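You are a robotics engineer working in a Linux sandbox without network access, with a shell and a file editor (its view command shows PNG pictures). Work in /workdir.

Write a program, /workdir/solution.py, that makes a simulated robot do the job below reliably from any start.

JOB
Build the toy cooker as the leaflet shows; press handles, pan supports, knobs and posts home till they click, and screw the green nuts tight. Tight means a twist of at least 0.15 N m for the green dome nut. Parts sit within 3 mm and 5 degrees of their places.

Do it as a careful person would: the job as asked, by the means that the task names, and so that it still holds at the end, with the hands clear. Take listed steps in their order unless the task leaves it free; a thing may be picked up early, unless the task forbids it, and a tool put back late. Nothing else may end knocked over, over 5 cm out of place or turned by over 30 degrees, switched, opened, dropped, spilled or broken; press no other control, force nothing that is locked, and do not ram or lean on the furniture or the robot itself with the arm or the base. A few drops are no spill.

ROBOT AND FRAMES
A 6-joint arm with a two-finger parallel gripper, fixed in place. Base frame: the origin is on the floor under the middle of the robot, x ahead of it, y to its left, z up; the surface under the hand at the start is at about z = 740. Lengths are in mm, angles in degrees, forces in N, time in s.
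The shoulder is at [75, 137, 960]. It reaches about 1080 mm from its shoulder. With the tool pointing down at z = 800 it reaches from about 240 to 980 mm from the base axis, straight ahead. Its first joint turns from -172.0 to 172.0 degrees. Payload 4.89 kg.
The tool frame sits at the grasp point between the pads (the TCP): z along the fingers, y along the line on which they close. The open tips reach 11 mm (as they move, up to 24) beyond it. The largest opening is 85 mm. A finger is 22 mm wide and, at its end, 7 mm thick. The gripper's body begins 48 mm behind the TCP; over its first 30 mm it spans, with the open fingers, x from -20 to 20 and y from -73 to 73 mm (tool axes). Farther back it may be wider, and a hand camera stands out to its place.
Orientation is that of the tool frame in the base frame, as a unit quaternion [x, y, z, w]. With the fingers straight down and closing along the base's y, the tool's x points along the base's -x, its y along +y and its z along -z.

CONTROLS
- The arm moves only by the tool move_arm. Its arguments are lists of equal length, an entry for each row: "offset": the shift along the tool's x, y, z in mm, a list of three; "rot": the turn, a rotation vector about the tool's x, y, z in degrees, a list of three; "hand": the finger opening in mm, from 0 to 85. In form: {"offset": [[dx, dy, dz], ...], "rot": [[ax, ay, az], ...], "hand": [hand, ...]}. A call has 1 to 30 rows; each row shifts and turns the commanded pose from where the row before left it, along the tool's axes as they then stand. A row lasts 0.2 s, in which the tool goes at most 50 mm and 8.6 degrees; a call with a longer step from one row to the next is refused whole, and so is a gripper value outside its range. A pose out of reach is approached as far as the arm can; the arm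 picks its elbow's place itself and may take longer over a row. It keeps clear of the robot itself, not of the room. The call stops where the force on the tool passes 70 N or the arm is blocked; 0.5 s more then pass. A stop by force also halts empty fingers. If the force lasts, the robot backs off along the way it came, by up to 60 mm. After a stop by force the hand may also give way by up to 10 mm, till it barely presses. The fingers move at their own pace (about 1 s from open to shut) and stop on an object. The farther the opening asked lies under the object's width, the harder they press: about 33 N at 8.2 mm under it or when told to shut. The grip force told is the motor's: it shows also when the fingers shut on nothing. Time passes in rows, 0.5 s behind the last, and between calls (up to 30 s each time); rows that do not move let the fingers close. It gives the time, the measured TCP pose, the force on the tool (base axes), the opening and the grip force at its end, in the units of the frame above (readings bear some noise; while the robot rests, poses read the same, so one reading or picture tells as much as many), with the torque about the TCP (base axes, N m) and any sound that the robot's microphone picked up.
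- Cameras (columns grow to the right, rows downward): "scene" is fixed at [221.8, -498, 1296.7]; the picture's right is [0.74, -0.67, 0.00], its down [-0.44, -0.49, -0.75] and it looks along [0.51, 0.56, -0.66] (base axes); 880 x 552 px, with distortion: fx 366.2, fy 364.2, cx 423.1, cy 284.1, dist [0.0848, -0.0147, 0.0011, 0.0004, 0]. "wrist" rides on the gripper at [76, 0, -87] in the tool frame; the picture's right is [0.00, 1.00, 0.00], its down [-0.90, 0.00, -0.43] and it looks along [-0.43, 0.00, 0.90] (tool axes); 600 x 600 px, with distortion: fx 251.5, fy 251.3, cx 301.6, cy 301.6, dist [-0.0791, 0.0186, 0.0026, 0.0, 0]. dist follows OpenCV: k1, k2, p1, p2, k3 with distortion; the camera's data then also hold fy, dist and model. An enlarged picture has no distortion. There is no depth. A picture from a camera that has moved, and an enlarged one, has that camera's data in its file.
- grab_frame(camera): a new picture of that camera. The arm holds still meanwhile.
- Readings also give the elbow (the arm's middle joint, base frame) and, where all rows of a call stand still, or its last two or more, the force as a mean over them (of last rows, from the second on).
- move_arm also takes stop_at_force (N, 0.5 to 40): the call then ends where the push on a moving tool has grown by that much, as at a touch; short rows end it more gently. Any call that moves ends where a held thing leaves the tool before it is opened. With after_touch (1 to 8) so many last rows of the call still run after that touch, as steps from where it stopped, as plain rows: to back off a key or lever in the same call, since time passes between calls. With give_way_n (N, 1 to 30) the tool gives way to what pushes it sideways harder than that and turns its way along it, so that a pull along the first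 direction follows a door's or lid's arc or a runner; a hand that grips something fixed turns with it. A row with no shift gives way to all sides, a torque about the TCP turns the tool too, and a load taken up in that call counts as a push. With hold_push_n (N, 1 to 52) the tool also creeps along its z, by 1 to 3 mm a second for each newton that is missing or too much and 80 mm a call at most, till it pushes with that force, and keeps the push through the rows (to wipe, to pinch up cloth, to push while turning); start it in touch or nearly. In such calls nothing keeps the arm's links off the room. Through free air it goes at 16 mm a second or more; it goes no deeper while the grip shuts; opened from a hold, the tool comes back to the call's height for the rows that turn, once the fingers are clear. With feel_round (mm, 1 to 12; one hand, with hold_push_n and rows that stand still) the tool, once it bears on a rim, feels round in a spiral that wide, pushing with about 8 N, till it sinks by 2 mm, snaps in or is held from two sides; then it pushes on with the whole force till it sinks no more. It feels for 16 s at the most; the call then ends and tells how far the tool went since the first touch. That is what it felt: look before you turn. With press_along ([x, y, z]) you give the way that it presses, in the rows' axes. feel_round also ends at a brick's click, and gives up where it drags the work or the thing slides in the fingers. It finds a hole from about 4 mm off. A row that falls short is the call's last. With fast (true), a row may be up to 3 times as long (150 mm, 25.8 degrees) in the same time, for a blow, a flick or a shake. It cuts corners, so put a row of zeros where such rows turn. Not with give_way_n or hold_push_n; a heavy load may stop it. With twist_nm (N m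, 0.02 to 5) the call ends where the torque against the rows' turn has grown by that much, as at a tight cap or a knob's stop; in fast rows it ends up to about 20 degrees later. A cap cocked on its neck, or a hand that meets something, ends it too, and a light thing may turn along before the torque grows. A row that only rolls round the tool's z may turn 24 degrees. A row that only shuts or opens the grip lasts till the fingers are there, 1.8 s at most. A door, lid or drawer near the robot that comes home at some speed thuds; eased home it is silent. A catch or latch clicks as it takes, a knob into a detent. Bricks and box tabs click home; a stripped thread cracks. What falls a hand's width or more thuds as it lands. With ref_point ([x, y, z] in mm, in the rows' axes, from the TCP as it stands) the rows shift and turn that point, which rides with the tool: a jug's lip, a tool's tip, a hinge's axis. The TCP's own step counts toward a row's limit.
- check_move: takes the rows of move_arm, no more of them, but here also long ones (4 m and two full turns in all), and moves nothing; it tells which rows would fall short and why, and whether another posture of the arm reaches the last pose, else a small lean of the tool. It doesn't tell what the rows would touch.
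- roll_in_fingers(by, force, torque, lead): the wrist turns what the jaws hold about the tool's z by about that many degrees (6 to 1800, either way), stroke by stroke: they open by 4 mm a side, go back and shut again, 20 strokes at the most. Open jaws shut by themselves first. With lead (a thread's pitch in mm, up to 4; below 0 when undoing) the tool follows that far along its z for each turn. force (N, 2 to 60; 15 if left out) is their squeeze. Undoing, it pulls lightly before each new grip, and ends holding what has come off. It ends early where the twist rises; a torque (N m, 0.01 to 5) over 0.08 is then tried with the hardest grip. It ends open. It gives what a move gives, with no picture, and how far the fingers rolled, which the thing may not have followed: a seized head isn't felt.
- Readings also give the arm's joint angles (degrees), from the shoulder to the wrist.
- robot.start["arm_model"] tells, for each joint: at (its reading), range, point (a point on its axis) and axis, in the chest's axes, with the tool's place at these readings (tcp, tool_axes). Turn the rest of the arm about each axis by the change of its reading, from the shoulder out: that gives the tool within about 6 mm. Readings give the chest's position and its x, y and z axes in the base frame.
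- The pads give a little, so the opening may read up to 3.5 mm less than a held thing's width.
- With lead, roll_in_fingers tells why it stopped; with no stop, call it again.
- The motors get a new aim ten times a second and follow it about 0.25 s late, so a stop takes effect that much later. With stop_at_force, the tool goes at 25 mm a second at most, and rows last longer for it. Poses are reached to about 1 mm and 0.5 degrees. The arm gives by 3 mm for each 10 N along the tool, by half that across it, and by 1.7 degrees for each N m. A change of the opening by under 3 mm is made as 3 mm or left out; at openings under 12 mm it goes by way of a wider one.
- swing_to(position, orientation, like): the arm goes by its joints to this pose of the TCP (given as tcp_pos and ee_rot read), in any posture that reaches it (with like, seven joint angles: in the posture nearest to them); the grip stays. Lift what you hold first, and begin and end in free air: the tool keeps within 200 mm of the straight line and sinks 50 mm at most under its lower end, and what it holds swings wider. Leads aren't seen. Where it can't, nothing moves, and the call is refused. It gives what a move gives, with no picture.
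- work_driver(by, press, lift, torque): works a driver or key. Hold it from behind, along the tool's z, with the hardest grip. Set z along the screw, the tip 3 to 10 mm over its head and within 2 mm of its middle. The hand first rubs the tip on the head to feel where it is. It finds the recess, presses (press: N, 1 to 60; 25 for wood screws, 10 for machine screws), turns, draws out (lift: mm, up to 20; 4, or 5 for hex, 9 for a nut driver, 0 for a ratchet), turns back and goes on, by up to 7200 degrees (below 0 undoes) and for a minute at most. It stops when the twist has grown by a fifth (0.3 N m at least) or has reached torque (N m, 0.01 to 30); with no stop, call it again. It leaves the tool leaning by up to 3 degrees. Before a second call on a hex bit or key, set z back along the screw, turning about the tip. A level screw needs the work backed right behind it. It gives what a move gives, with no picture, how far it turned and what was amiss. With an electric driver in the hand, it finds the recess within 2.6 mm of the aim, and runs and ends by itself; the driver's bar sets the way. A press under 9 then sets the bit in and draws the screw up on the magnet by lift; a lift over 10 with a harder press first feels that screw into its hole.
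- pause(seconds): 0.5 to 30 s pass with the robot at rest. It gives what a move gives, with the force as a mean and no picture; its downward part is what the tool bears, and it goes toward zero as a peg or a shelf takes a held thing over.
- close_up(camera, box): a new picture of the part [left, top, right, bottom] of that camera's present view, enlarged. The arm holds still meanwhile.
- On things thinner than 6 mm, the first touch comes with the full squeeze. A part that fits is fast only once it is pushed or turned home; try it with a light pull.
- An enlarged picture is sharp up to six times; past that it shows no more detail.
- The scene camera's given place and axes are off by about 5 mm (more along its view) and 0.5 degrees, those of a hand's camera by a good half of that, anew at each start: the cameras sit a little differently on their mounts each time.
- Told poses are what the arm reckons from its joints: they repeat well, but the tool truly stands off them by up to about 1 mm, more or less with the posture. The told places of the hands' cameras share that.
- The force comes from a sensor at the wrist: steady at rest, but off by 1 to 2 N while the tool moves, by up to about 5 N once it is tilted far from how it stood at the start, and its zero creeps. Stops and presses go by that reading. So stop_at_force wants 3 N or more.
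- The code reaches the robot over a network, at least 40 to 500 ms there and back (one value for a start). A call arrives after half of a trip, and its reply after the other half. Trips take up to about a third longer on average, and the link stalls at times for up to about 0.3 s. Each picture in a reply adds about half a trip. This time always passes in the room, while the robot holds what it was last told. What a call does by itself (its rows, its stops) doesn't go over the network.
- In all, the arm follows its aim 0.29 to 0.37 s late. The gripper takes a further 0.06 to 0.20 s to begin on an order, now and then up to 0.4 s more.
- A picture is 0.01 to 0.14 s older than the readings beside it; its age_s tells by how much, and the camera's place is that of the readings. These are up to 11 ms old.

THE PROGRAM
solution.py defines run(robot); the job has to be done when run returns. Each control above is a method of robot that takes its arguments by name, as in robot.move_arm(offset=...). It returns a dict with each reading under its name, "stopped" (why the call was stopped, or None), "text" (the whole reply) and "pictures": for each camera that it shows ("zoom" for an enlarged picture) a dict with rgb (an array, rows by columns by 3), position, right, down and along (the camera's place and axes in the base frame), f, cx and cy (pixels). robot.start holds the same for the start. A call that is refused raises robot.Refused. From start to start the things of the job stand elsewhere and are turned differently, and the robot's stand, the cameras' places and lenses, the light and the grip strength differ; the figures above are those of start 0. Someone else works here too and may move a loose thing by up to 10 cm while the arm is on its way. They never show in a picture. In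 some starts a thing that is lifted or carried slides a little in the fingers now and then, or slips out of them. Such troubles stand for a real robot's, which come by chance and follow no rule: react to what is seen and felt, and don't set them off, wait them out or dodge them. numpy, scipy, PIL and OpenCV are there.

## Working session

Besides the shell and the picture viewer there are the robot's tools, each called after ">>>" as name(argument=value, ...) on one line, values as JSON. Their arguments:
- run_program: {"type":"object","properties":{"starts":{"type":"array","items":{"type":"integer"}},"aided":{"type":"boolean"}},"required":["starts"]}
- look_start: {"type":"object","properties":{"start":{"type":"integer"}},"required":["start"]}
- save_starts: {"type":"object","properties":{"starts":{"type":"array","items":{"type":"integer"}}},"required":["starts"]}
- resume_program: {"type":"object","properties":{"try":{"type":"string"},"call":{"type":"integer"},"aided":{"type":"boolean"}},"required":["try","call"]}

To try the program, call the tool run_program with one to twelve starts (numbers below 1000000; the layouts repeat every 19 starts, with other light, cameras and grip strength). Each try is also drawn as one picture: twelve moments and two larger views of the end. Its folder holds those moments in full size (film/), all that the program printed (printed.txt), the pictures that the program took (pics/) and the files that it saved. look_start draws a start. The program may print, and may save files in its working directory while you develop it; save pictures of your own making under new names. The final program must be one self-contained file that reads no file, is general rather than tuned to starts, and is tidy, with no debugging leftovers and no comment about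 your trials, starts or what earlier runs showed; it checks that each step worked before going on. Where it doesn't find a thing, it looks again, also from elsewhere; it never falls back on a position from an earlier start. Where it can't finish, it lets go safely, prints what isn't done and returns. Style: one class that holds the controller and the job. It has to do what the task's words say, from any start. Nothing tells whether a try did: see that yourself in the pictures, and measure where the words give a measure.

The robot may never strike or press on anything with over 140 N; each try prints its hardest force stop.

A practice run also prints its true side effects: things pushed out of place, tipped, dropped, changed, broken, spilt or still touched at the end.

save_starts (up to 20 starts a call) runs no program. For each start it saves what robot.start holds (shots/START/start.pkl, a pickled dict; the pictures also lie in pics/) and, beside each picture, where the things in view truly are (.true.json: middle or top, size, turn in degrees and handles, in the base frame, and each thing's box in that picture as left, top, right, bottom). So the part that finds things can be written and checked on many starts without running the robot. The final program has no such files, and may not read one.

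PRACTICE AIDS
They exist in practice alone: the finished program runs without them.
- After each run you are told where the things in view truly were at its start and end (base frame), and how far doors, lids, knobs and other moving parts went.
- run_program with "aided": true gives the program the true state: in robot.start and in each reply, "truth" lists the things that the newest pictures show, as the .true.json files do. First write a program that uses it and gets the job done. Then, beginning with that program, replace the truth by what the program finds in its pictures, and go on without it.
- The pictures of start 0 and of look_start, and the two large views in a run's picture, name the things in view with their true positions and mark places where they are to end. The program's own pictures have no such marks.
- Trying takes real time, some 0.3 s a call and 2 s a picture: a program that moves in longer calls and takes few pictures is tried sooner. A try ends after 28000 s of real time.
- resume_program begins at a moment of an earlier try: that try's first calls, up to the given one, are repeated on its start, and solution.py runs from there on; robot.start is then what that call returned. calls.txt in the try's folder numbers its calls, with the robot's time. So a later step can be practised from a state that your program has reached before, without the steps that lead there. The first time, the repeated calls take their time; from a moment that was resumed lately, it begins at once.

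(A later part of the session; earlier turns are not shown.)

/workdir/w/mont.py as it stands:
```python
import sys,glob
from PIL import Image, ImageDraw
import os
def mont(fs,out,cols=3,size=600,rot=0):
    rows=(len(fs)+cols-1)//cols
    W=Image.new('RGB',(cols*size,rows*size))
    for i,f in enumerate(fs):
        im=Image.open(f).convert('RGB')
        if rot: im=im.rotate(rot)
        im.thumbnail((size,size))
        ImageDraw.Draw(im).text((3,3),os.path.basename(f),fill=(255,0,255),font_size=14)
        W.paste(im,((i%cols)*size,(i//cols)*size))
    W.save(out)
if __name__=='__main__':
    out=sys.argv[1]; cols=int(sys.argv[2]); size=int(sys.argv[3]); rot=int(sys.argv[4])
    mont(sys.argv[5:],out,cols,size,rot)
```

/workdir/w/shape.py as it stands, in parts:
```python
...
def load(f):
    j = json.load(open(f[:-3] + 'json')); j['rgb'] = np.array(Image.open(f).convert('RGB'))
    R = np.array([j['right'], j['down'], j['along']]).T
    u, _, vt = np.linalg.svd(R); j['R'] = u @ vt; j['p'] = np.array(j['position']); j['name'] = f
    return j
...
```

```bash
cd /workdir; cat src/10_head.py src/20_shapes.py
```

```text
"""Builds the toy cooker from its parts, as the leaflet shows.

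Lengths are in mm and angles in degrees. A pose is a 4 x 4 matrix. A shape is a list of convex
solids, each given by its corners; the same shapes serve to find things in the hand camera's
pictures and to keep the hand clear of them.
"""
import itertools
from types import SimpleNamespace

import cv2
import numpy as np
from scipy import ndimage
from scipy.optimize import least_squares
from scipy.spatial.transform import Rotation


def pose(x=0.0, y=0.0, z=0.0, yaw=0.0, pitch=0.0, roll=0.0):
    T = np.eye(4)
    T[:3, :3] = Rotation.from_euler("ZYX", [yaw, pitch, roll], degrees=True).as_matrix()
    T[:3, 3] = x, y, z
    return T


def twist(v):
    """The pose for a shift and a rotation vector."""
    T = np.eye(4)
    T[:3, :3] = cv2.Rodrigues(np.radians(np.asarray(v[3:], float)))[0]
    T[:3, 3] = v[:3]
    return T


def untwist(T):
    return np.r_[T[:3, 3], Rotation.from_matrix(T[:3, :3]).as_rotvec(degrees=True)]


def inverse(T):
    S = np.eye(4)
    S[:3, :3] = T[:3, :3].T
    S[:3, 3] = -T[:3, 3] @ T[:3, :3]
    return S


def carry(T, points):
    return np.asarray(points, float) @ T[:3, :3].T + T[:3, 3]


def shifted(T, shift):
    S = T.copy()
    S[:3, 3] += shift
    return S


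def yaw_of(T):
    return np.degrees(np.arctan2(T[1, 0], T[0, 0]))


def apart(A, B):
    """Distance and angle between two poses."""
    v = untwist(inverse(A) @ B)
    return np.linalg.norm(v[:3]), np.linalg.norm(v[3:])


UP = np.array([0.0, 0.0, 1.0])
DOWN = pose(pitch=180)


# ---------------------------------------------------------------------------------------- shapes

def box(x0, x1, y0, y1, z0, z1):
    return np.array(list(itertools.product((x0, x1), (y0, y1), (z0, z1))), float)


def slab(length, width, z0, z1, x=0.0, y=0.0):
    return box(x - length / 2, x + length / 2, y - width / 2, y + width / 2, z0, z1)


def lathe(profile, x=0.0, y=0.0, sides=36):
    a = np.arange(sides) * 2 * np.pi / sides
    return np.concatenate([np.c_[x + r * np.cos(a), y + r * np.sin(a), np.full(sides, z)]
                           for r, z in profile])


def rounded(length, width, radius, z):
    ring = lathe([(radius, z)], sides=32) @ pose(yaw=5.6)[:3, :3]
    return ring + np.sign(ring) * [length / 2 - radius, width / 2 - radius, 0]


def tube(path, radius):
    ball = lathe([(radius * np.cos(a), radius * np.sin(a)) for a in np.linspace(-1.4, 1.4, 9)],
                 sides=16)
    return [np.r_[ball + a, ball + b] for a, b in zip(path, path[1:])]


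def solids(paint, *corner_sets, mark=False):
    """A mark is a flat patch on a surface, such as a dot or the mouth of a hole."""
    return [SimpleNamespace(corners=c, paint=paint, mark=mark) for c in corner_sets]


def spout_shape():
    quarter = np.linspace(0, np.pi / 2, 4)
    path = np.array([(0, 0, 31)]
                    + [(0, -14 * (1 - np.cos(a)), 41 + 14 * np.sin(a)) for a in quarter]
                    + [(0, -26 - 8 * np.sin(a), 47 + 8 * np.cos(a)) for a in quarter])
    return (solids("wood", slab(12, 12, -14, 0))
            + solids("steel", lathe([(10.4, 0), (10.4, 5), (9.3, 7)]), lathe([(9.3, 0), (9.3, 31)]),
                     lathe([(5, 38), (5, 47)], y=-34), *tube(path, 5)))


def body_shape():
    dots = [lathe([(0.87 + 0.28 * i, 0)], x + 19.8 * np.cos(a), -62 + 19.8 * np.sin(a), sides=12)
            for x in (33, 108) for i, a in enumerate(np.radians(222 - 44 * np.arange(7)))]
    holes = [slab(82.8, 55.9, 0, 0, -85, -35), slab(12.6, 12.6, 0, 0, -85, 25),
             slab(16.6, 12.6, 0, 0, -132, 78), slab(16.6, 12.6, 0, 0, 132, 78)]
    return (solids("white", slab(300, 190, 0, 0), mark=True) + solids("hole", *holes, mark=True)
            + solids("red", *dots, mark=True))


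def finger_tip(opening):
    """How far the finger tips reach beyond the TCP."""
    return 11.0 + 0.935 * (np.sqrt(57.15 ** 2 - (opening / 2 - 4.9) ** 2) - 43.04)


def hand_shape(opening):
    """Fingers, links and palm, which the hand camera sees, then the housings behind them."""
    tip, half = finger_tip(opening), opening / 2
    pad = np.r_[box(-11, 11, half, half + 7, tip, tip),
                box(-11, 11, half, half + 13, tip - 20, tip - 38)]
    links = np.r_[box(-14, 14, half + 4, half + 22, tip - 38, tip - 38),
                  box(-20, 20, half + 2, half + 32, tip - 54, tip - 62),
                  box(-20, 20, 10, 45 + 0.65 * half, -75, -75)]
    return solids("dark", pad, pad * [1, -1, 1], links, links * [1, -1, 1],
                  box(-20, 20, -40, 40, -48, -78), lathe([(40, -78), (40, -200)], sides=12),
                  box(-62, 62, -20, 20, -85, -135),
                  carry(pose(76, 0, -87, pitch=-25.5), box(-18, 18, -20, 20, -32, 0)))


def kind(shape, paint, turn, width=0.0, floor=2.0, yaws=(0, 180), rests=(np.eye(4),), count=1):
    """turn: the smallest turn that leaves it looking the same (0 if round); width, floor and
    yaws: the opening, the finger tips' height and the hand's headings for a grip; rests: the
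    ways it lies on the table."""
    return SimpleNamespace(shape=shape, paint=paint, turn=turn, width=width, floor=floor, yaws=yaws,
                           rests=rests, count=count)


ANY_YAW = tuple(range(0, 360, 15))
HANDLE = lathe([(12, 0), (12, 15), (11.2, 17.2), (9, 18)])
DOME = [(13, 0)] + [(13 * np.cos(a), 12 + 13.5 * np.sin(a)) for a in np.linspace(0, 1.5, 7)]
SPOUT_RESTS = [pose(z=10.6, pitch=-3.3, roll=-6 * s) @ pose(roll=90 * (s - 1)) @ pose(pitch=-90)
               for s in (1, -1)]
KINDS = {
    "body": kind(body_shape(), "white", 360, rests=(pose(z=60),)),
    "leaflet": kind(solids("white", carry(pose(pitch=-64), box(0, 297, -210, 210, 0, 0)), mark=True),
                    "white", 360),
    "block": kind(solids("wood", slab(270, 90, 0, 20))
                  + solids("hole", slab(13.8, 13.8, 20, 20, 90, -25), mark=True), "wood", 360),
    "rail": kind(solids("blue", slab(300, 34, 0, 10))
                 + solids("hole", *[lathe([(3.6, 10)], x) for x in (-132, 132)], mark=True),
                 "blue", 180, 34),
    "ring": kind(solids("red", lathe([(28, 0), (28, 9.2), (27.2, 10)]))
                 + solids("hole", lathe([(7.6, 10)]), mark=True), "red", 0, 56, yaws=ANY_YAW, count=2),
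    "sink": kind(solids("steel", np.r_[rounded(84, 57.8, 8, 32), rounded(84, 57.8, 8, 30),
                                       rounded(73, 52, 8, 0)])
                 + solids("hole", lathe([(7, 4.5)]), mark=True), "steel", 180, 58, floor=21),
    "support": kind(solids("dark", lathe([(10.7, 0), (10.7, 11.5)]), slab(57.6, 5.6, 1, 12.8),
                           slab(5.6, 57.6, 1, 12.8)), "dark", 90, 30, floor=3,
                    yaws=(45, 135, 225, 315), count=2),
    "spout": kind(spout_shape(), "steel", 360, 18.6, floor=1.8, rests=SPOUT_RESTS),
    "knob": kind(solids("yellow", lathe([(14.8, 0), (14.8, 15.5), (12.5, 18)])), "yellow", 0, 29.5,
                 floor=3, yaws=ANY_YAW, count=2),
    "red handle": kind(solids("red", HANDLE), "red", 0, 24, floor=3, yaws=ANY_YAW),
    "blue handle": kind(solids("blue", HANDLE), "blue", 0, 24, floor=3, yaws=ANY_YAW),
    "nut": kind(solids("green", lathe(DOME)), "green", 0, 26, floor=3, yaws=ANY_YAW, count=2),
    "post": kind(solids("wood", slab(22, 6.6, 0, 90, y=-6.6), slab(22, 6.6, 0, 90, y=6.6),
                        slab(12, 8, 0, 90), slab(16, 12, -15, 0))
                 + solids("stud", lathe([(3, 90), (3, 108), (2, 109)])), "wood", 180, 20, floor=56,
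                 count=2),
    "panel": kind(solids("wood", slab(250, 5, 0, 88)), "wood", 180, 5, floor=60),
}
RACKED = (("post", pose(-90, -25, 20, yaw=90)), ("post", pose(0, -25, 20, yaw=90)),
          ("panel", pose(0, 25, 4)))

# What a thing fills beyond the shape by which it is seen.
BULK = {
    "body": solids("white", slab(300, 190, -60, 0))
    + solids("wood", *[lathe([(4, 0), (4, 10)], x, y, 8)
                       for x, y in ((-128, 25), (-42, 25), (33, -62), (108, -62))],
             *[lathe([(7, 0), (7, 19)], x, 12, 8) for x in (33, 108)]),
    "leaflet": solids("white", np.r_[KINDS["leaflet"].shape[0].corners, box(150, 150, -210, 210, 0, 0)]),
}

# Colours are taken against the table's, as log red/green, log blue/green and log brightness.
# For each paint: which pixels bear it, and the change of colour on entering it at an edge.
PAINTS = {
    "table": (lambda r, b, v: (abs(r) < 0.09) & (b < 0.09) & (b > -0.16), None),
    "white": (lambda r, b, v: (r + b > 0.17) & (abs(r - b) < 0.2) & (v > -0.15), (0.8, 0.8, 1.2)),
    "steel": (lambda r, b, v: (r + b > 0.14) & (abs(r - b) < 0.25) & (v > -0.6), (3.0, 3.0, 0.0)),
    "stud": (None, (-1.0, 2.0, 0.0)),
    "dark": (lambda r, b, v: (r + b > 0.12) & (abs(r - b) < 0.3) & (v < -0.3), (0.7, 0.7, -1.2)),
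    "hole": (None, (0.0, 0.0, -2.5)),
    "wood": (lambda r, b, v: (r > 0.16) & (r < 0.55) & (b < -0.05) & (b > -0.6), (2.0, -1.5, 0.0)),
    "red": (lambda r, b, v: r > 0.6, (1.2, 0.0, 0.0)),
    "blue": (lambda r, b, v: (b > 0.3) & (r < -0.15), (-0.9, 1.1, 0.0)),
    "yellow": (lambda r, b, v: (b < -0.6) & (r > 0.08), (0.4, -0.9, 0.0)),
    "green": (lambda r, b, v: (r < -0.2) & (b < -0.17), (-1.3, -1.3, 0.0)),
}
```

```bash
cd /workdir; cat src/30_arm.py; cat src/dev_survey.py
```

```text
class Setback(Exception):
    """A step did not work as meant; it may work when tried again."""


class CookerBuilder:
    """The controller and the job."""

    def __init__(self, robot):
        self.robot = robot
        self.now = robot.start
        self.aim = self.tool()
        self.opening = 85.0
        self.held = None
        self.things = []
        self.table = None
        self.table_z = 740.0
        self.table_colour = None
        self.lens = robot.start["pictures"]["wrist"]
        self.mounts = [inverse(self.aim) @ self.told_camera(self.lens)]
        self.mount = self.mounts[0]
        self.mount_error = np.eye(4)
        self.clouds = {}
        self.read_arm_model(robot.start["arm_model"])

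    # ------------------------------------------------------------------------------- kinematics

    def read_arm_model(self, model):
        point, axis = np.array(model["point"]), np.array(model["axis"])
        side = axis[1]
        flat = point - np.outer(point @ side, side)
        self.shoulder = np.array(self.now["chest position"]) + point[0]
        self.side_offset = (point[5] - point[0]) @ side
        self.upper_arm, self.forearm = (np.linalg.norm(flat[b] - flat[a]) for a, b in ((1, 3), (3, 4)))
        self.wrist_length = abs((point[6] - point[4]) @ axis[5])
        self.hand_length = (np.array(model["tcp"]) - point[5]) @ axis[6]
        self.joint_range = np.array(model["range"])[[0, 1, 3, 4, 5, 6]] + [4, -4]
        self.joint_range[2, 0] = 18
        self.joint_range[4] = 25, 155

    def joints_for(self, T):
        """The six joint angles for a tool pose, or None if it is out of reach."""
        x, z = T[:3, 0], T[:3, 2]
        w = T[:3, 3] - self.hand_length * z - self.shoulder
        if np.hypot(w[0], w[1]) < self.side_offset + 60:
            return None
        base = np.arctan2(w[1], w[0]) - np.arcsin(self.side_offset / np.hypot(w[0], w[1]))
        out = np.array([np.cos(base), np.sin(base), 0])
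        side = np.array([-out[1], out[0], 0])
        lean = np.arctan2(z @ out, -z[2])
        back = -np.cos(lean) * out - np.sin(lean) * UP
        c = w + self.wrist_length * back
        r, h, a, b = c @ out, c[2], self.upper_arm, self.forearm
        bend = (r * r + h * h - a * a - b * b) / (2 * a * b)
        if abs(bend) > 1:
            return None
        elbow = np.arccos(bend)
        lift = np.arctan2(r, h) - np.arctan2(b * np.sin(elbow), a + b * bend)
        q = np.degrees([base, lift, elbow, lift + elbow + lean, np.arccos(np.clip(z @ side, -1, 1)),
                        np.arctan2(-T[:3, 1] @ back, x @ back)])
        return q if np.all((q >= self.joint_range[:, 0]) & (q <= self.joint_range[:, 1])) else None

    def frames_at(self, q):
        """The poses of the elbow, the first wrist joint and the tool."""
        elbow = pose(*self.shoulder, yaw=q[0], pitch=q[1]) @ pose(z=self.upper_arm, pitch=q[2])
        wrist = elbow @ pose(z=self.forearm, pitch=-q[3])
        tool = (wrist @ pose(self.wrist_length, self.side_offset, roll=90 - q[4]) @ DOWN
                @ pose(z=self.hand_length, yaw=q[5]))
        return elbow, wrist, tool

    # -------------------------------------------------------------------------------- clearance

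    FACES = np.r_[lathe([(1, 0)], sides=12), [UP, -UP], lathe([(0.9, 0.436)], sides=4)]

    @staticmethod
    def cloud(shape, spacing=9.0):
        """Points spread over the solids of a shape."""
        points = []
        for solid in shape:
            c = solid.corners
            c = c[np.random.default_rng(0).permutation(len(c))[:24]]
            a, b = np.triu_indices(len(c), 1)
            t = np.linspace(0, 1, int(np.ptp(c, axis=0).max() / spacing) + 2)[:, None, None]
            p = (c[a] * t + c[b] * (1 - t)).reshape(-1, 3)
            points += [c, p[np.unique(np.floor(p / spacing), axis=0, return_index=True)[1]]]
        return np.concatenate(points)

    def hand_cloud(self, opening):
        key = round(opening)
        if key not in self.clouds:
            hand = hand_shape(key)
            self.clouds[key] = np.r_[self.cloud(hand[:2], 5), self.cloud(hand[2:], 14)]
        return self.clouds[key]

    def part_cloud(self, name):
        if name not in self.clouds:
            self.clouds[name] = self.cloud(KINDS[name].shape)
        return self.clouds[name]

    def distance(self, points, ignore=()):
        """Each point's distance from the nearest thing or wall, up to 70."""
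        nearest = np.full(len(points), 70.0)
        if self.table is not None:
            local = carry(inverse(self.table.pose), points)
            nearest = np.minimum(nearest, self.table.half[0] - local[:, 0])
            nearest = np.minimum(nearest, self.table.half[1] + 70 - abs(local[:, 1]))
        for thing in self.things:
            if any(thing is other for other in ignore):
                continue
            shape = BULK.get(thing.name) or [s for s in KINDS[thing.name].shape if not s.mark]
            corners = carry(thing.pose, np.concatenate([s.corners for s in shape]))
            near = np.all((points > corners.min(0) - 70) & (points < corners.max(0) + 70), axis=1)
            if near.any():
                heights = carry(inverse(thing.pose), points[near]) @ self.FACES.T
                for solid in shape:
                    gap = (heights - (solid.corners @ self.FACES.T).max(0)).max(1)
                    nearest[near] = np.minimum(nearest[near], gap)
        return nearest

    def clearance(self, T, opening, ignore=(), load=False):
        """The room round the arm and hand (and its load) at a pose; -inf if out of reach."""
        q = self.joints_for(T)
        if q is None:
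            return -np.inf
        hand = carry(T, self.hand_cloud(opening))
        housings = hand[(hand - T[:3, 3]) @ T[:3, 2] < -30]
        if load and self.held:
            hand = np.r_[hand, carry(T @ self.held.pose, self.part_cloud(self.held.name))]
        elbow, wrist, _ = self.frames_at(q)
        joints = np.r_[carry(T, [[0, 0, -self.hand_length], [0, 0, -self.hand_length - 30]]),
                       carry(wrist, [[0, 0, 0], [0, self.side_offset, 0], [50, self.side_offset, 0]]),
                       carry(elbow, np.outer([0.6, 0.8], [0, 0, self.forearm]))]
        gaps = np.minimum(self.distance(joints), joints[:, 2] - self.table_z)
        return min(self.distance(hand, ignore).min(), housings[:, 2].min() - self.table_z,
                   gaps.min() - 52 if gaps.min() < 70 else 70)

    # ----------------------------------------------------------------------------------- motion

    def tool(self):
        """The tool's pose as last read."""
        T = pose(*self.now["tcp_pos"])
        T[:3, :3] = Rotation.from_quat(self.now["ee_rot"]).as_matrix()
        return T

    def call(self, control, **arguments):
        self.now = getattr(self.robot, control)(**arguments)
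        return self.now

    def send(self, path, still=2, **options):
        """Goes through the poses of a path, a row each; tells why it was stopped, if it was."""
        path = list(path) or [self.aim]
        path += path[-1:] * still
        for first in range(0, len(path), 30):
            batch = path[first:first + 30]
            rows = np.array([untwist(inverse(a) @ b) for a, b in zip([self.aim] + batch, batch)])
            rows = np.round(rows, 5) + 0.0
            self.call("move_arm", offset=rows[:, :3].tolist(), rot=rows[:, 3:].tolist(),
                      hand=[float(self.opening)] * len(rows), **options)
            self.aim = batch[-1]
            if self.now["stopped"] or "hold_push_n" in options or "give_way_n" in options:
                self.aim = self.tool()
            if self.now["stopped"]:
                return self.now["stopped"]
        return None

    @staticmethod
    def line(A, B, step=40.0):
        v = untwist(inverse(A) @ B)
        n = int(max(np.linalg.norm(v[:3]) / step, np.linalg.norm(v[3:]) / 7.5)) + 1
        return [A @ twist(v * (i + 1) / n) for i in range(n)]

    def move(self, T, step=40.0, **options):
        return self.send(self.line(self.aim, T, step), **options)

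    def arc(self, A, B, step):
        """The path on which the joints turn evenly."""
        qa, qb = self.joints_for(A), self.joints_for(B)
        if qa is None or qb is None:
            return None
        for n in itertools.count(len(self.line(A, B, step))):
            path = [self.frames_at(qa + (qb - qa) * (i + 1) / n)[2] for i in range(n)]
            gaps = np.array([apart(a, b) for a, b in zip([A] + path, path)])
            if gaps[:, 0].max() <= step + 4 and gaps[:, 1].max() <= 8:
                return path

    def raised(self, T, z):
        """A pose at least that high over T, drawn toward the shoulder if the reach demands it."""
        inward = (self.shoulder - T[:3, 3]) * [1, 1, 0]
        for pull in range(0, 240, 15):
            S = shifted(T, max(z - T[2, 3], 0) * UP + pull * inward / np.linalg.norm(inward))
            if self.joints_for(S) is not None:
                break
        return S

    def travel(self, T):
        """Goes to a pose in free air, over whatever is in the way."""
        step = 30.0 if self.held else 42.0
        ends = min(self.clearance(P, self.opening, load=True) for P in (self.aim, T))
        best, best_room = None, -np.inf
        for z in min(self.aim[2, 3], T[2, 3]) + np.array([0, 40, 80, 120, 160, 210, 260, 320]):
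            A, B = self.raised(self.aim, z), self.raised(T, z)
            across = self.arc(A, B, step)
            if across is None:
                continue
            legs = self.line(self.aim, A, step), self.line(B, T, step)
            room = min(self.clearance(P, self.opening, load=True) for P in across)
            if room > 0:
                tight = min(self.clearance(P, self.opening, load=True) for P in legs[0] + legs[1])
                room = room if tight >= min(ends - 4, 12) else tight
            if room > best_room:
                best, best_room = legs[0] + across + legs[1], room
            if room >= 25 or (room >= min(ends - 2, 25) and apart(self.aim, T)[0] < 40):
                break
        if best_room < 4:
            raise Setback("no free way for the arm")
        if self.send(best, still=3):
            raise Setback("the arm was stopped on its way")

    def trim(self, T, within=0.3):
        """Corrects the aim till the tool reads as standing at T."""
        for _ in range(6):
            error = untwist(inverse(self.tool()) @ T)
            sideways = (T[:3, 3] - self.tool()[:3, 3]) * [1, 1, 0.4]
            if np.linalg.norm(sideways) < within and np.linalg.norm(error[3:]) < 0.35:
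                break
            self.move(self.aim @ twist(error * (1.0 if np.linalg.norm(error[:3]) > 1.5 else 0.6)))

    def set_fingers(self, opening):
        self.opening = float(np.clip(opening, 0, 85))
        self.send([], still=3)
        for _ in range(4):
            before = self.now["grip_width"]
            if abs(before - self.opening) < 1.5:
                break
            self.send([], still=1)
            if abs(self.now["grip_width"] - before) < 0.3:
                break

import pickle
class Dev:
    def __init__(s, robot):
        s.robot = robot; s.now = robot.start
        s.aim = s.tool()
        s.truth = {}
    def tool(s):
        T = np.eye(4); T[:3, :3] = Rotation.from_quat(s.now['ee_rot']).as_matrix(); T[:3, 3] = s.now['tcp_pos']; return T
    def go(s, T, hand=85):
        v = untwist(inverse(s.aim) @ T); n = int(max(1, np.ceil(np.linalg.norm(v[:3]) / 48), np.ceil(np.linalg.norm(v[3:]) / 8)))
        P = [s.aim @ twist(v * (i + 1) / n) for i in range(n)] + [T, T]
        rows = [untwist(inverse(a) @ b) for a, b in zip([s.aim] + P, P)]
        for i in range(0, len(rows), 30):
            r = np.array(rows[i:i + 30])
            s.now = s.robot.move_arm(offset=r[:, :3].tolist(), rot=r[:, 3:].tolist(), hand=[hand] * len(r))
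        s.aim = T
    def note(s, r):
        for t in r.get('truth', []): s.truth[(t['name'], tuple(t['centre']))] = t
def run(robot):
    d = Dev(robot); d.note(robot.start)
    for x, y, lean in [(540, -400, 0), (540, -30, 0), (540, 340, 0), (790, 330, 20), (800, -30, 20), (770, -400, 20)]:
        d.go(pose(x, y, 1060, pitch=-lean) @ DOWN)
        d.note(robot.grab_frame(camera='wrist'))
        if np.abs(d.tool()[:3, 3] - [x, y, 1060]).max() > 3: print('short', x, y, d.now['tcp_pos'])
    pickle.dump(list(d.truth.values()), open('truth.pkl', 'wb'))
    print(len(d.truth))
```

```bash
cd /workdir; cat src/40_vision.py; cat w/t_spot.py
```

```text
    # --------------------------------------------------------------------------------- pictures

    @staticmethod
    def told_camera(picture):
        T = pose(*picture["position"])
        axes = np.array([picture["right"], picture["down"], picture["along"]]).T
        T[:3, :3] = Rotation.from_matrix(axes).as_matrix()
        return T

    def view_of(self, picture):
        """A hand camera picture without distortion, with its colours against the table's."""
        rgb = np.asarray(picture["rgb"], np.float32)
        K = np.array([[picture["f"], 0, picture["cx"]],
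                      [0, picture.get("fy", picture["f"]), picture["cy"]], [0, 0, 1]])
        if np.any(picture.get("dist", 0)):
            rgb = cv2.undistort(rgb, K, np.asarray(picture["dist"], float))
        rgb = cv2.GaussianBlur(rgb, (0, 0), 0.7)
        log = np.log(rgb + 12)
        tint = np.dstack([log[..., 0] - log[..., 1], log[..., 2] - log[..., 1], log.mean(2)])
        view = SimpleNamespace(rgb=rgb, tint=tint, K=K, told=self.told_camera(picture),
                               opening=self.now["grip_width"])
        self.mounts.append(inverse(self.tool()) @ view.told)
        first = self.mounts[0]
        self.mount = first @ twist(np.mean([untwist(inverse(first) @ M) for M in self.mounts], 0))
        if self.table_colour is not None:
            view.tint = tint - self.table_colour
        return view

    def wide_view(self):
        return self.view_of(self.robot.grab_frame(camera="wrist")["pictures"]["wrist"])

    def close_view(self, points, margin):
        """An enlarged picture that holds these points and so many mm round them."""
        lens = self.lens
        local = carry(inverse(self.tool() @ self.mount @ self.mount_error), points)
        local[:, 2] = np.maximum(local[:, 2], 20)
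        ray = np.clip(local[:, :2] / local[:, 2:], -1.4, 1.4)
        r2 = (ray ** 2).sum(1, keepdims=True)
        uv = ray * (1 + lens["dist"][0] * r2 + lens["dist"][1] * r2 ** 2) * lens["f"]
        uv += lens["cx"], lens["cy"]
        pad, size = margin * lens["f"] / local[:, 2:], lens["rgb"].shape[0]
        low, high = np.clip((uv - pad).min(0), 0, size), np.clip((uv + pad).max(0), 0, size)
        side = int(np.clip((high - low).max(), size / 6, size))
        if side > 0.85 * size:
            return self.wide_view()
        left, top = np.clip((low + high - side) / 2, 0, size - side).astype(int).tolist()
        reply = self.robot.close_up(camera="wrist", box=[left, top, left + side, top + side])
        return self.view_of(reply["pictures"]["zoom"])

    def camera(self, view):
        return view.told @ self.mount_error

    def tool_in(self, view):
        return view.told @ inverse(self.mount)

    def project(self, view, points):
        local = carry(inverse(self.camera(view)), points)
        return (local @ view.K.T)[..., :2] / np.maximum(local[..., 2:], 5)

    def cover(self, view, bodies):
        """The pixels that the hand and these (pose, shape) pairs may fill."""
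        mask = np.zeros(view.rgb.shape[:2], np.uint8)
        for T, shape in [(self.tool_in(view), hand_shape(view.opening)[:6])] + list(bodies):
            for solid in shape:
                corners = carry(T, solid.corners)
                ahead = carry(inverse(self.camera(view)), corners)[:, 2] > 5
                if ahead.sum() > 2:
                    hull = cv2.convexHull(np.round(self.project(view, corners[ahead])).astype(np.int32))
                    cv2.fillConvexPoly(mask, hull, 1)
        grow = 2 * int(view.K[0, 0] / 250 + 1) + 1
        return cv2.dilate(mask, np.ones((grow, grow), np.uint8)) > 0

    @staticmethod
    def bodies(things):
        return [(t.pose, BULK.get(t.name) or KINDS[t.name].shape) for t in things]

    # -------------------------------------------------------------- finding things, to a few mm

    def plan_view(self, views, paint, z, corner, size, step, hidden=()):
        """A map of the level z from above: the share of the pictures that show a paint there."""
        x, y = np.meshgrid(*[corner[i] + step * np.arange(int(size[i] / step)) for i in (0, 1)])
        grid = np.dstack([x, y, np.full(x.shape, z)])
        total, weights = np.zeros(x.shape), np.full(x.shape, 1e-6)
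        for view in views:
            uv = self.project(view, grid).astype(np.float32)
            layers = np.dstack([PAINTS[paint][0](*np.moveaxis(view.tint, 2, 0)),
                                ~self.cover(view, hidden)]).astype(np.float32)
            seen = cv2.remap(layers, uv, None, cv2.INTER_LINEAR)
            ray = grid - self.camera(view)[:3, 3]
            weight = seen[..., 1] * (ray[..., 2] ** 2 / (ray ** 2).sum(2)) ** 5
            total += weight * seen[..., 0]
            weights += weight
        return (total / weights).astype(np.float32)

    @staticmethod
    def template(name, T, step):
        """What a thing looks like on the map: plus where it is, minus round it."""
        shape = KINDS[name].shape
        if name == "leaflet":
            shape = solids("white", box(0, 40, -210, 210, 0, 0))
        band = 20 if name in ("body", "leaflet", "block") else 9
        flat = [carry(T, s.corners)[:, :2] / step for s in shape]
        half = (np.abs(np.concatenate(flat)).max(0) + band / step + 1).astype(int)
        layers = np.zeros((3, 2 * half[1] + 1, 2 * half[0] + 1), np.uint8)
        for solid, corners in zip(shape, flat):
            layer = 0 if solid.paint == KINDS[name].paint else 1 if solid.paint == "hole" else 2
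            hull = cv2.convexHull(np.round((corners + half) * 8).astype(np.int32))
            cv2.fillConvexPoly(layers[layer], hull, 1, shift=3)
        own, holes, other = layers > 0
        outside = ndimage.distance_transform_edt(~(own | other)) * step
        minus = holes | ((outside > band / 3) & (outside <= band))
        plus = own & ~holes
        if name == "leaflet":
            ahead = np.moveaxis(np.indices(own.shape)[::-1], 0, 2) - half
            minus &= ahead @ T[:2, 0] * step < 20
        return (plus / plus.sum() - minus / minus.sum()).astype(np.float32)

    def spot(self, views, name, corner, size, step, hidden=(), most=4):
        """The likeliest places of a kind of thing in a region, as things with a score."""
        what = KINDS[name]
        heights = carry(what.rests[0], np.concatenate([s.corners for s in what.shape]))[:, 2]
        z = {"body": 60, "leaflet": 0, "sink": 26}.get(name, 0.65 * heights.max())
        chart = self.plan_view(views, what.paint, self.table_z + z, corner, size, step, hidden)
        if self.table is not None:
            rows, columns = np.indices(chart.shape)
            spots = np.dstack([corner[0] + columns * step, corner[1] + rows * step, 0 * rows])
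            chart *= np.all(abs(carry(inverse(self.table.pose), spots)[..., :2])
                            < self.table.half + (40 if name == "body" else 0), axis=2)
        span = np.ptp(np.concatenate([s.corners for s in what.shape]), axis=0).max()
        yaws = np.arange(0, what.turn, 3 if span > 200 else 7.5) if what.turn else [0]
        if name == "leaflet":
            yaws = yaw_of(self.table.pose) + np.arange(-30, 31, 2)
        options = list(itertools.product(what.rests, yaws))
        best, choice = np.full(chart.shape, -1, np.float32), np.zeros(chart.shape, int)
        for i, (rest, yaw) in enumerate(options):
            score = cv2.filter2D(chart, -1, self.template(name, pose(yaw=yaw) @ rest, step),
                                 borderType=cv2.BORDER_CONSTANT)
            choice[score > best] = i
            best = np.maximum(best, score)
        best = cv2.GaussianBlur(best, (0, 0), 1.0)
        found = []
        while len(found) < most and best.max() > 0.15:
            row, column = np.unravel_index(best.argmax(), best.shape)
            rest, yaw = options[choice[row, column]]
            place = pose(corner[0] + column * step, corner[1] + row * step, self.table_z, yaw)
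            found.append(SimpleNamespace(name=name, pose=place @ rest, rest=rest, built=False,
                                         score=float(best[row, column])))
            cv2.circle(best, (int(column), int(row)), int(max(0.4 * span, 18) / step), -1, -1)
        return found

    # ------------------------------------------------- fitting outlines, to a fraction of a mm

    def outline(self, view, shape, T, cover):
        """Points on the visible outline of a shape: where they are on it, their pixels, the
        outward normals there and the change of colour to expect."""
        pixels = [self.project(view, carry(T, s.corners)).astype(np.float32) for s in shape]
        hulls = [cv2.convexHull(p, returnPoints=False)[:, 0] for p in pixels]
        sides = []
        for p, hull in zip(pixels, hulls):
            edge = p[np.roll(hull, -1)] - p[hull]
            length = np.linalg.norm(edge, axis=1) + 1e-6
            sides.append((p[hull], length, edge[:, ::-1] * [1, -1] / length[:, None]))
        found = []
        for k, (solid, hull, (_, length, normals)) in enumerate(zip(shape, hulls, sides)):
            run = np.r_[0, np.cumsum(length)]
            at = np.linspace(0, run[-1], int(np.clip(run[-1] / 4, 8, 500)), endpoint=False) + 0.3
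            i = np.clip(np.searchsorted(run, at) - 1, 0, len(hull) - 1)
            t = ((at - run[i]) / length[i])[:, None]
            a, b = solid.corners[hull[i]], solid.corners[np.roll(hull, -1)[i]]
            depth = [carry(inverse(self.camera(view)) @ T, c)[:, 2:] for c in (a, b)]
            t = t * depth[0] / (t * depth[0] + (1 - t) * depth[1])
            points = a + (b - a) * t
            uv = self.project(view, carry(T, points))
            keep = np.all((uv > 5) & (uv < np.array(cover.shape[::-1]) - 6), axis=1)
            keep[keep] = ~cover[uv[keep, 1].astype(int), uv[keep, 0].astype(int)]
            for m, (start, _, out) in enumerate(sides):
                if m != k and not solid.mark and not shape[m].mark:
                    keep &= (uv @ out.T - (start * out).sum(1)).max(1) > 1
            change = np.tile(PAINTS[solid.paint][1], (len(uv), 1))
            found.append(np.c_[points, uv, normals[i], change][keep])
        return np.split(np.concatenate(found), [3, 5, 7], axis=1)

    @staticmethod
    def edges(view, uv, normals, change, reach):
        """How far along each normal the nearest fitting edge lies, and whether there is one."""
        s = np.arange(-reach - 3, reach + 3.01, 0.5)
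        xy = (uv[:, None] + normals[:, None] * s[None, :, None]).astype(np.float32)
        rgb, tint = (cv2.remap(image, xy, None, cv2.INTER_LINEAR, borderMode=cv2.BORDER_REPLICATE)
                     for image in (view.rgb, view.tint))
        slope = np.linalg.norm(ndimage.gaussian_filter1d(rgb, 1.5, axis=1, order=1), axis=2)
        drop = -ndimage.gaussian_filter1d((tint * change[:, None]).sum(2), 3, axis=1, order=1) * 9
        strength = slope * np.clip(drop, 0, 0.6)
        peaks = (strength >= np.roll(strength, 1, 1)) & (strength >= np.roll(strength, -1, 1))
        k = np.argmax(strength * peaks * np.exp(-(s / reach) ** 2) * (abs(s) <= reach), axis=1)
        k, row = np.clip(k, 1, len(s) - 2), np.arange(len(uv))
        a, b, c = strength[row, k - 1], strength[row, k], strength[row, k + 1]
        offset = s[k] + 0.25 * (a - c) / np.minimum(a - 2 * b + c, -1e-6)
        return offset, (abs(s[k]) <= reach) & (drop[row, k] > 0.15) & (slope[row, k] > 0.7)

    def fit(self, views, shape, T, spread, reaches=(3, 1.5, 0.8), axes=None, hidden=()):
        """Moves a shape till its outline lies on the pictures' edges. spread tells how far it
        may be off along and about the axes (0: not at all), reaches how far to look for edges.
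        Gives the pose and the share of the outline that was found."""
        frame = shifted(np.eye(4), T[:3, 3])
        if axes is not None:
            frame = axes
        spread = np.asarray(spread, float)
        free = np.flatnonzero(spread)
        local, v, share = inverse(frame) @ T, np.zeros(6), 0.0
        covers = [self.cover(view, hidden) for view in views]
        for reach in np.repeat(reaches, 2):
            T = frame @ twist(v) @ local
            rows, total = [], 0
            for view, cover in zip(views, covers):
                points, uv, normals, change = self.outline(view, shape, T, cover)
                if len(points) == 0:
                    continue
                total += len(points)
                scale = view.K[0, 0] / np.median(carry(inverse(self.camera(view)) @ T, points)[:, 2])
                pixels = max(reach * scale, 2.0)
                offset, good = self.edges(view, uv, normals, change, pixels)
                slopes = [((self.project(view, carry(frame @ twist(v + 0.01 * np.eye(6)[i]) @ local,
                                                     points)) - uv) * normals).sum(1) / 0.01
                          for i in free]
                rows.append(np.c_[offset, np.full(len(uv), pixels), np.full(len(uv), scale),
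                                  np.reshape(slopes, (len(free), len(uv))).T][good])
            if sum(map(len, rows)) < 12:
                return T, 0.0
            data = np.concatenate(rows)
            offset, pixels, scale, J = data[:, 0], data[:, 1], data[:, 2], data[:, 3:]
            change = np.zeros(len(free))
            for _ in range(6):
                weight = 0.05 / (1 + ((offset - J @ change) / np.maximum(pixels / 4, 0.7)) ** 2) ** 2
                change = np.linalg.solve((J.T * weight) @ J + np.diag(spread[free] ** -2.0),
                                         (J.T * weight) @ offset - v[free] / spread[free] ** 2)
            v[free] += change
            share = np.sum(abs(offset - J @ change) < np.maximum(0.55 * scale, 1.0)) / total
        return frame @ twist(v) @ local, share
import sys,glob,json,pickle,time
from PIL import Image
for f in ('10_head','20_shapes'): exec(open(f'src/{f}.py').read())
exec(''.join(open(f).read() for f in sorted(glob.glob('src/[3-8]0_*.py'))))
np.set_printoptions(precision=2, suppress=True, linewidth=170)
def loadpic(f):
    j=json.load(open(f[:-3]+'json')); j['rgb']=np.array(Image.open(f).convert('RGB')); return j
def make(s):
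    st=pickle.load(open(f'shots/{s%19}/start.pkl','rb'))
    return CookerBuilder(SimpleNamespace(start=st))
def asview(b,f,w=85.2):
    j=loadpic(f); T=b.told_camera(j)@inverse(b.mount)
    b.now=dict(tcp_pos=T[:3,3],ee_rot=Rotation.from_matrix(T[:3,:3]).as_quat(),grip_width=w)
    return b.view_of(j)
if __name__=='__main__':
    b=make(0); q=b.joints_for(b.aim); print(q,b.now['joint angles'],apart(b.frames_at(q)[2],b.aim),b.frames_at(q)[0][:3,3],b.now['elbow'])
    T=pose(780.3,-75.7,929.6); T[:3,:3]=Rotation.from_quat([-0.002, 0.768, 0.0, 0.641]).as_matrix()
    q=b.joints_for(T); print(q,apart(b.frames_at(q)[2],T),[-25.0, 48.1, 0.0, 112.0, 238.7, 65.3, -4.9])
    print(b.side_offset,b.upper_arm,b.forearm,b.wrist_length,b.hand_length,len(b.hand_cloud(50)))
    for r in SPOUT_RESTS: print(carry(r,[[0,0,0],[0,0,31],[0,-34,38],[0,-34,55],[0,0,-14]]))
```

```bash
cd /workdir; sed -i 's/roll=-6 \* s/roll=6 * s/' src/20_shapes.py; python3 w/t_spot.py; python3 -c "
import pickle
for t in pickle.load(open('runs/009_start0/truth.pkl','rb')): print(t)
"; ls runs/009_start0 runs/009_start0/pics; python3 w/mont.py w/a.png 3 500 0 runs/009_start3/pics/*wrist.png
```

```text
[ -6.32  -0.13 102.12 102.11  90.1   -6.32] [-6.4, -0.1, 0.0, 102.1, 102.1, 90.1, -6.4] (np.float64(2.278173318171838e-13), np.float64(4.77934695997388e-15)) [  58.93    0.21 1384.8 ] [60.1, 7.1, 1385.1]
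[-24.93  48.15 111.97 238.77  65.35  -4.93] (np.float64(3.3659032630814097e-13), np.float64(2.3383694994526824e-14)) [-25.0, 48.1, 0.0, 112.0, 238.7, 65.3, -4.9]
133.99476 425.00056697685284 391.9612847606239 100.06665000000002 242.01316 1153
[[  0.     0.    10.6 ]
 [-30.95  -0.     8.82]
 [-37.73 -33.81   4.86]
 [-54.7  -33.81   3.89]
 [ 13.98   0.    11.41]]
[[  0.     0.    10.6 ]
 [-30.95  -0.     8.82]
 [-37.73  33.81   4.86]
 [-54.7   33.81   3.89]
 [ 13.98   0.    11.41]]
{'name': 'toy cooker body', 'centre': [676.0, -76.0, 779.0], 'size': [300.0, 190.0, 78.0], 'yaw': -170.0, 'tilt': 0, 'foot_top_z': [740.0, 818.0]}
{'name': 'toy sink', 'centre': [742.0, 265.0, 756.0], 'size': [85.0, 58.0, 32.0], 'yaw': -180.0, 'tilt': 0, 'foot_top_z': [740.0, 772.0]}
{'name': 'toy spout', 'centre': [518.0, -406.0, 748.0], 'size': [22.0, 53.0, 75.0], 'yaw': -18.0, 'tilt': 93, 'foot_top_z': [733.0, 764.0]}
{'name': 'toy hob ring', 'centre': [527.0, 236.0, 745.0], 'size': [56.0, 56.0, 10.0], 'yaw': -129.0, 'tilt': 0, 'foot_top_z': [740.0, 750.0]}
{'name': 'toy hob ring', 'centre': [874.0, 402.0, 745.0], 'size': [56.0, 56.0, 10.0], 'yaw': 128.0, 'tilt': 0, 'foot_top_z': [740.0, 750.0]}
{'name': 'tiled back panel', 'centre': [604.0, -284.0, 788.0], 'size': [250.0, 5.0, 88.0], 'yaw': -8.0, 'tilt': 0, 'foot_top_z': [744.0, 832.0]}
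{'name': 'blue top rail', 'centre': [713.0, 104.0, 745.0], 'size': [300.0, 34.0, 10.0], 'yaw': 8.0, 'tilt': 0, 'foot_top_z': [740.0, 750.0]}
{'name': 'red tap handle', 'centre': [583.0, -537.0, 749.0], 'size': [24.0, 24.0, 18.0], 'yaw': 152.0, 'tilt': 0, 'foot_top_z': [740.0, 758.0]}
{'name': 'blue tap handle', 'centre': [704.0, 177.0, 749.0], 'size': [24.0, 24.0, 18.0], 'yaw': 171.0, 'tilt': 0, 'foot_top_z': [740.0, 758.0]}
{'name': 'toy pan support', 'centre': [674.0, -479.0, 746.0], 'size': [58.0, 58.0, 13.0], 'yaw': -21.0, 'tilt': 0, 'foot_top_z': [740.0, 753.0]}
{'name': 'toy cooker knob', 'centre': [826.0, 325.0, 749.0], 'size': [30.0, 30.0, 18.0], 'yaw': 18.0, 'tilt': 0, 'foot_top_z': [740.0, 758.0]}
{'name': 'grooved post', 'centre': [597.0, -334.0, 807.0], 'size': [22.0, 20.0, 124.0], 'yaw': -98.0, 'tilt': 0, 'foot_top_z': [745.0, 869.0]}
{'name': 'green dome nut', 'centre': [608.0, -425.0, 752.0], 'size': [26.0, 26.0, 25.0], 'yaw': -90.0, 'tilt': 0, 'foot_top_z': [740.0, 765.0]}
{'name': 'toy pan support', 'centre': [771.0, -544.0, 746.0], 'size': [58.0, 58.0, 13.0], 'yaw': -129.0, 'tilt': 0, 'foot_top_z': [740.0, 753.0]}
{'name': 'toy cooker knob', 'centre': [528.0, 320.0, 749.0], 'size': [30.0, 30.0, 18.0], 'yaw': -115.0, 'tilt': 0, 'foot_top_z': [740.0, 758.0]}
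{'name': 'grooved post', 'centre': [508.0, -321.0, 807.0], 'size': [22.0, 20.0, 124.0], 'yaw': -98.0, 'tilt': 0, 'foot_top_z': [745.0, 869.0]}
runs/009_start0:
calls.txt
film
film.png
pics
printed.txt
solution.py
truth.pkl

runs/009_start0/pics:
000_scene.json
000_scene.png
000_wrist.json
000_wrist.png
002_wrist.json
002_wrist.png
005_wrist.json
005_wrist.png
007_wrist.json
007_wrist.png
010_wrist.json
010_wrist.png
012_wrist.json
012_wrist.png
015_wrist.json
015_wrist.png
```

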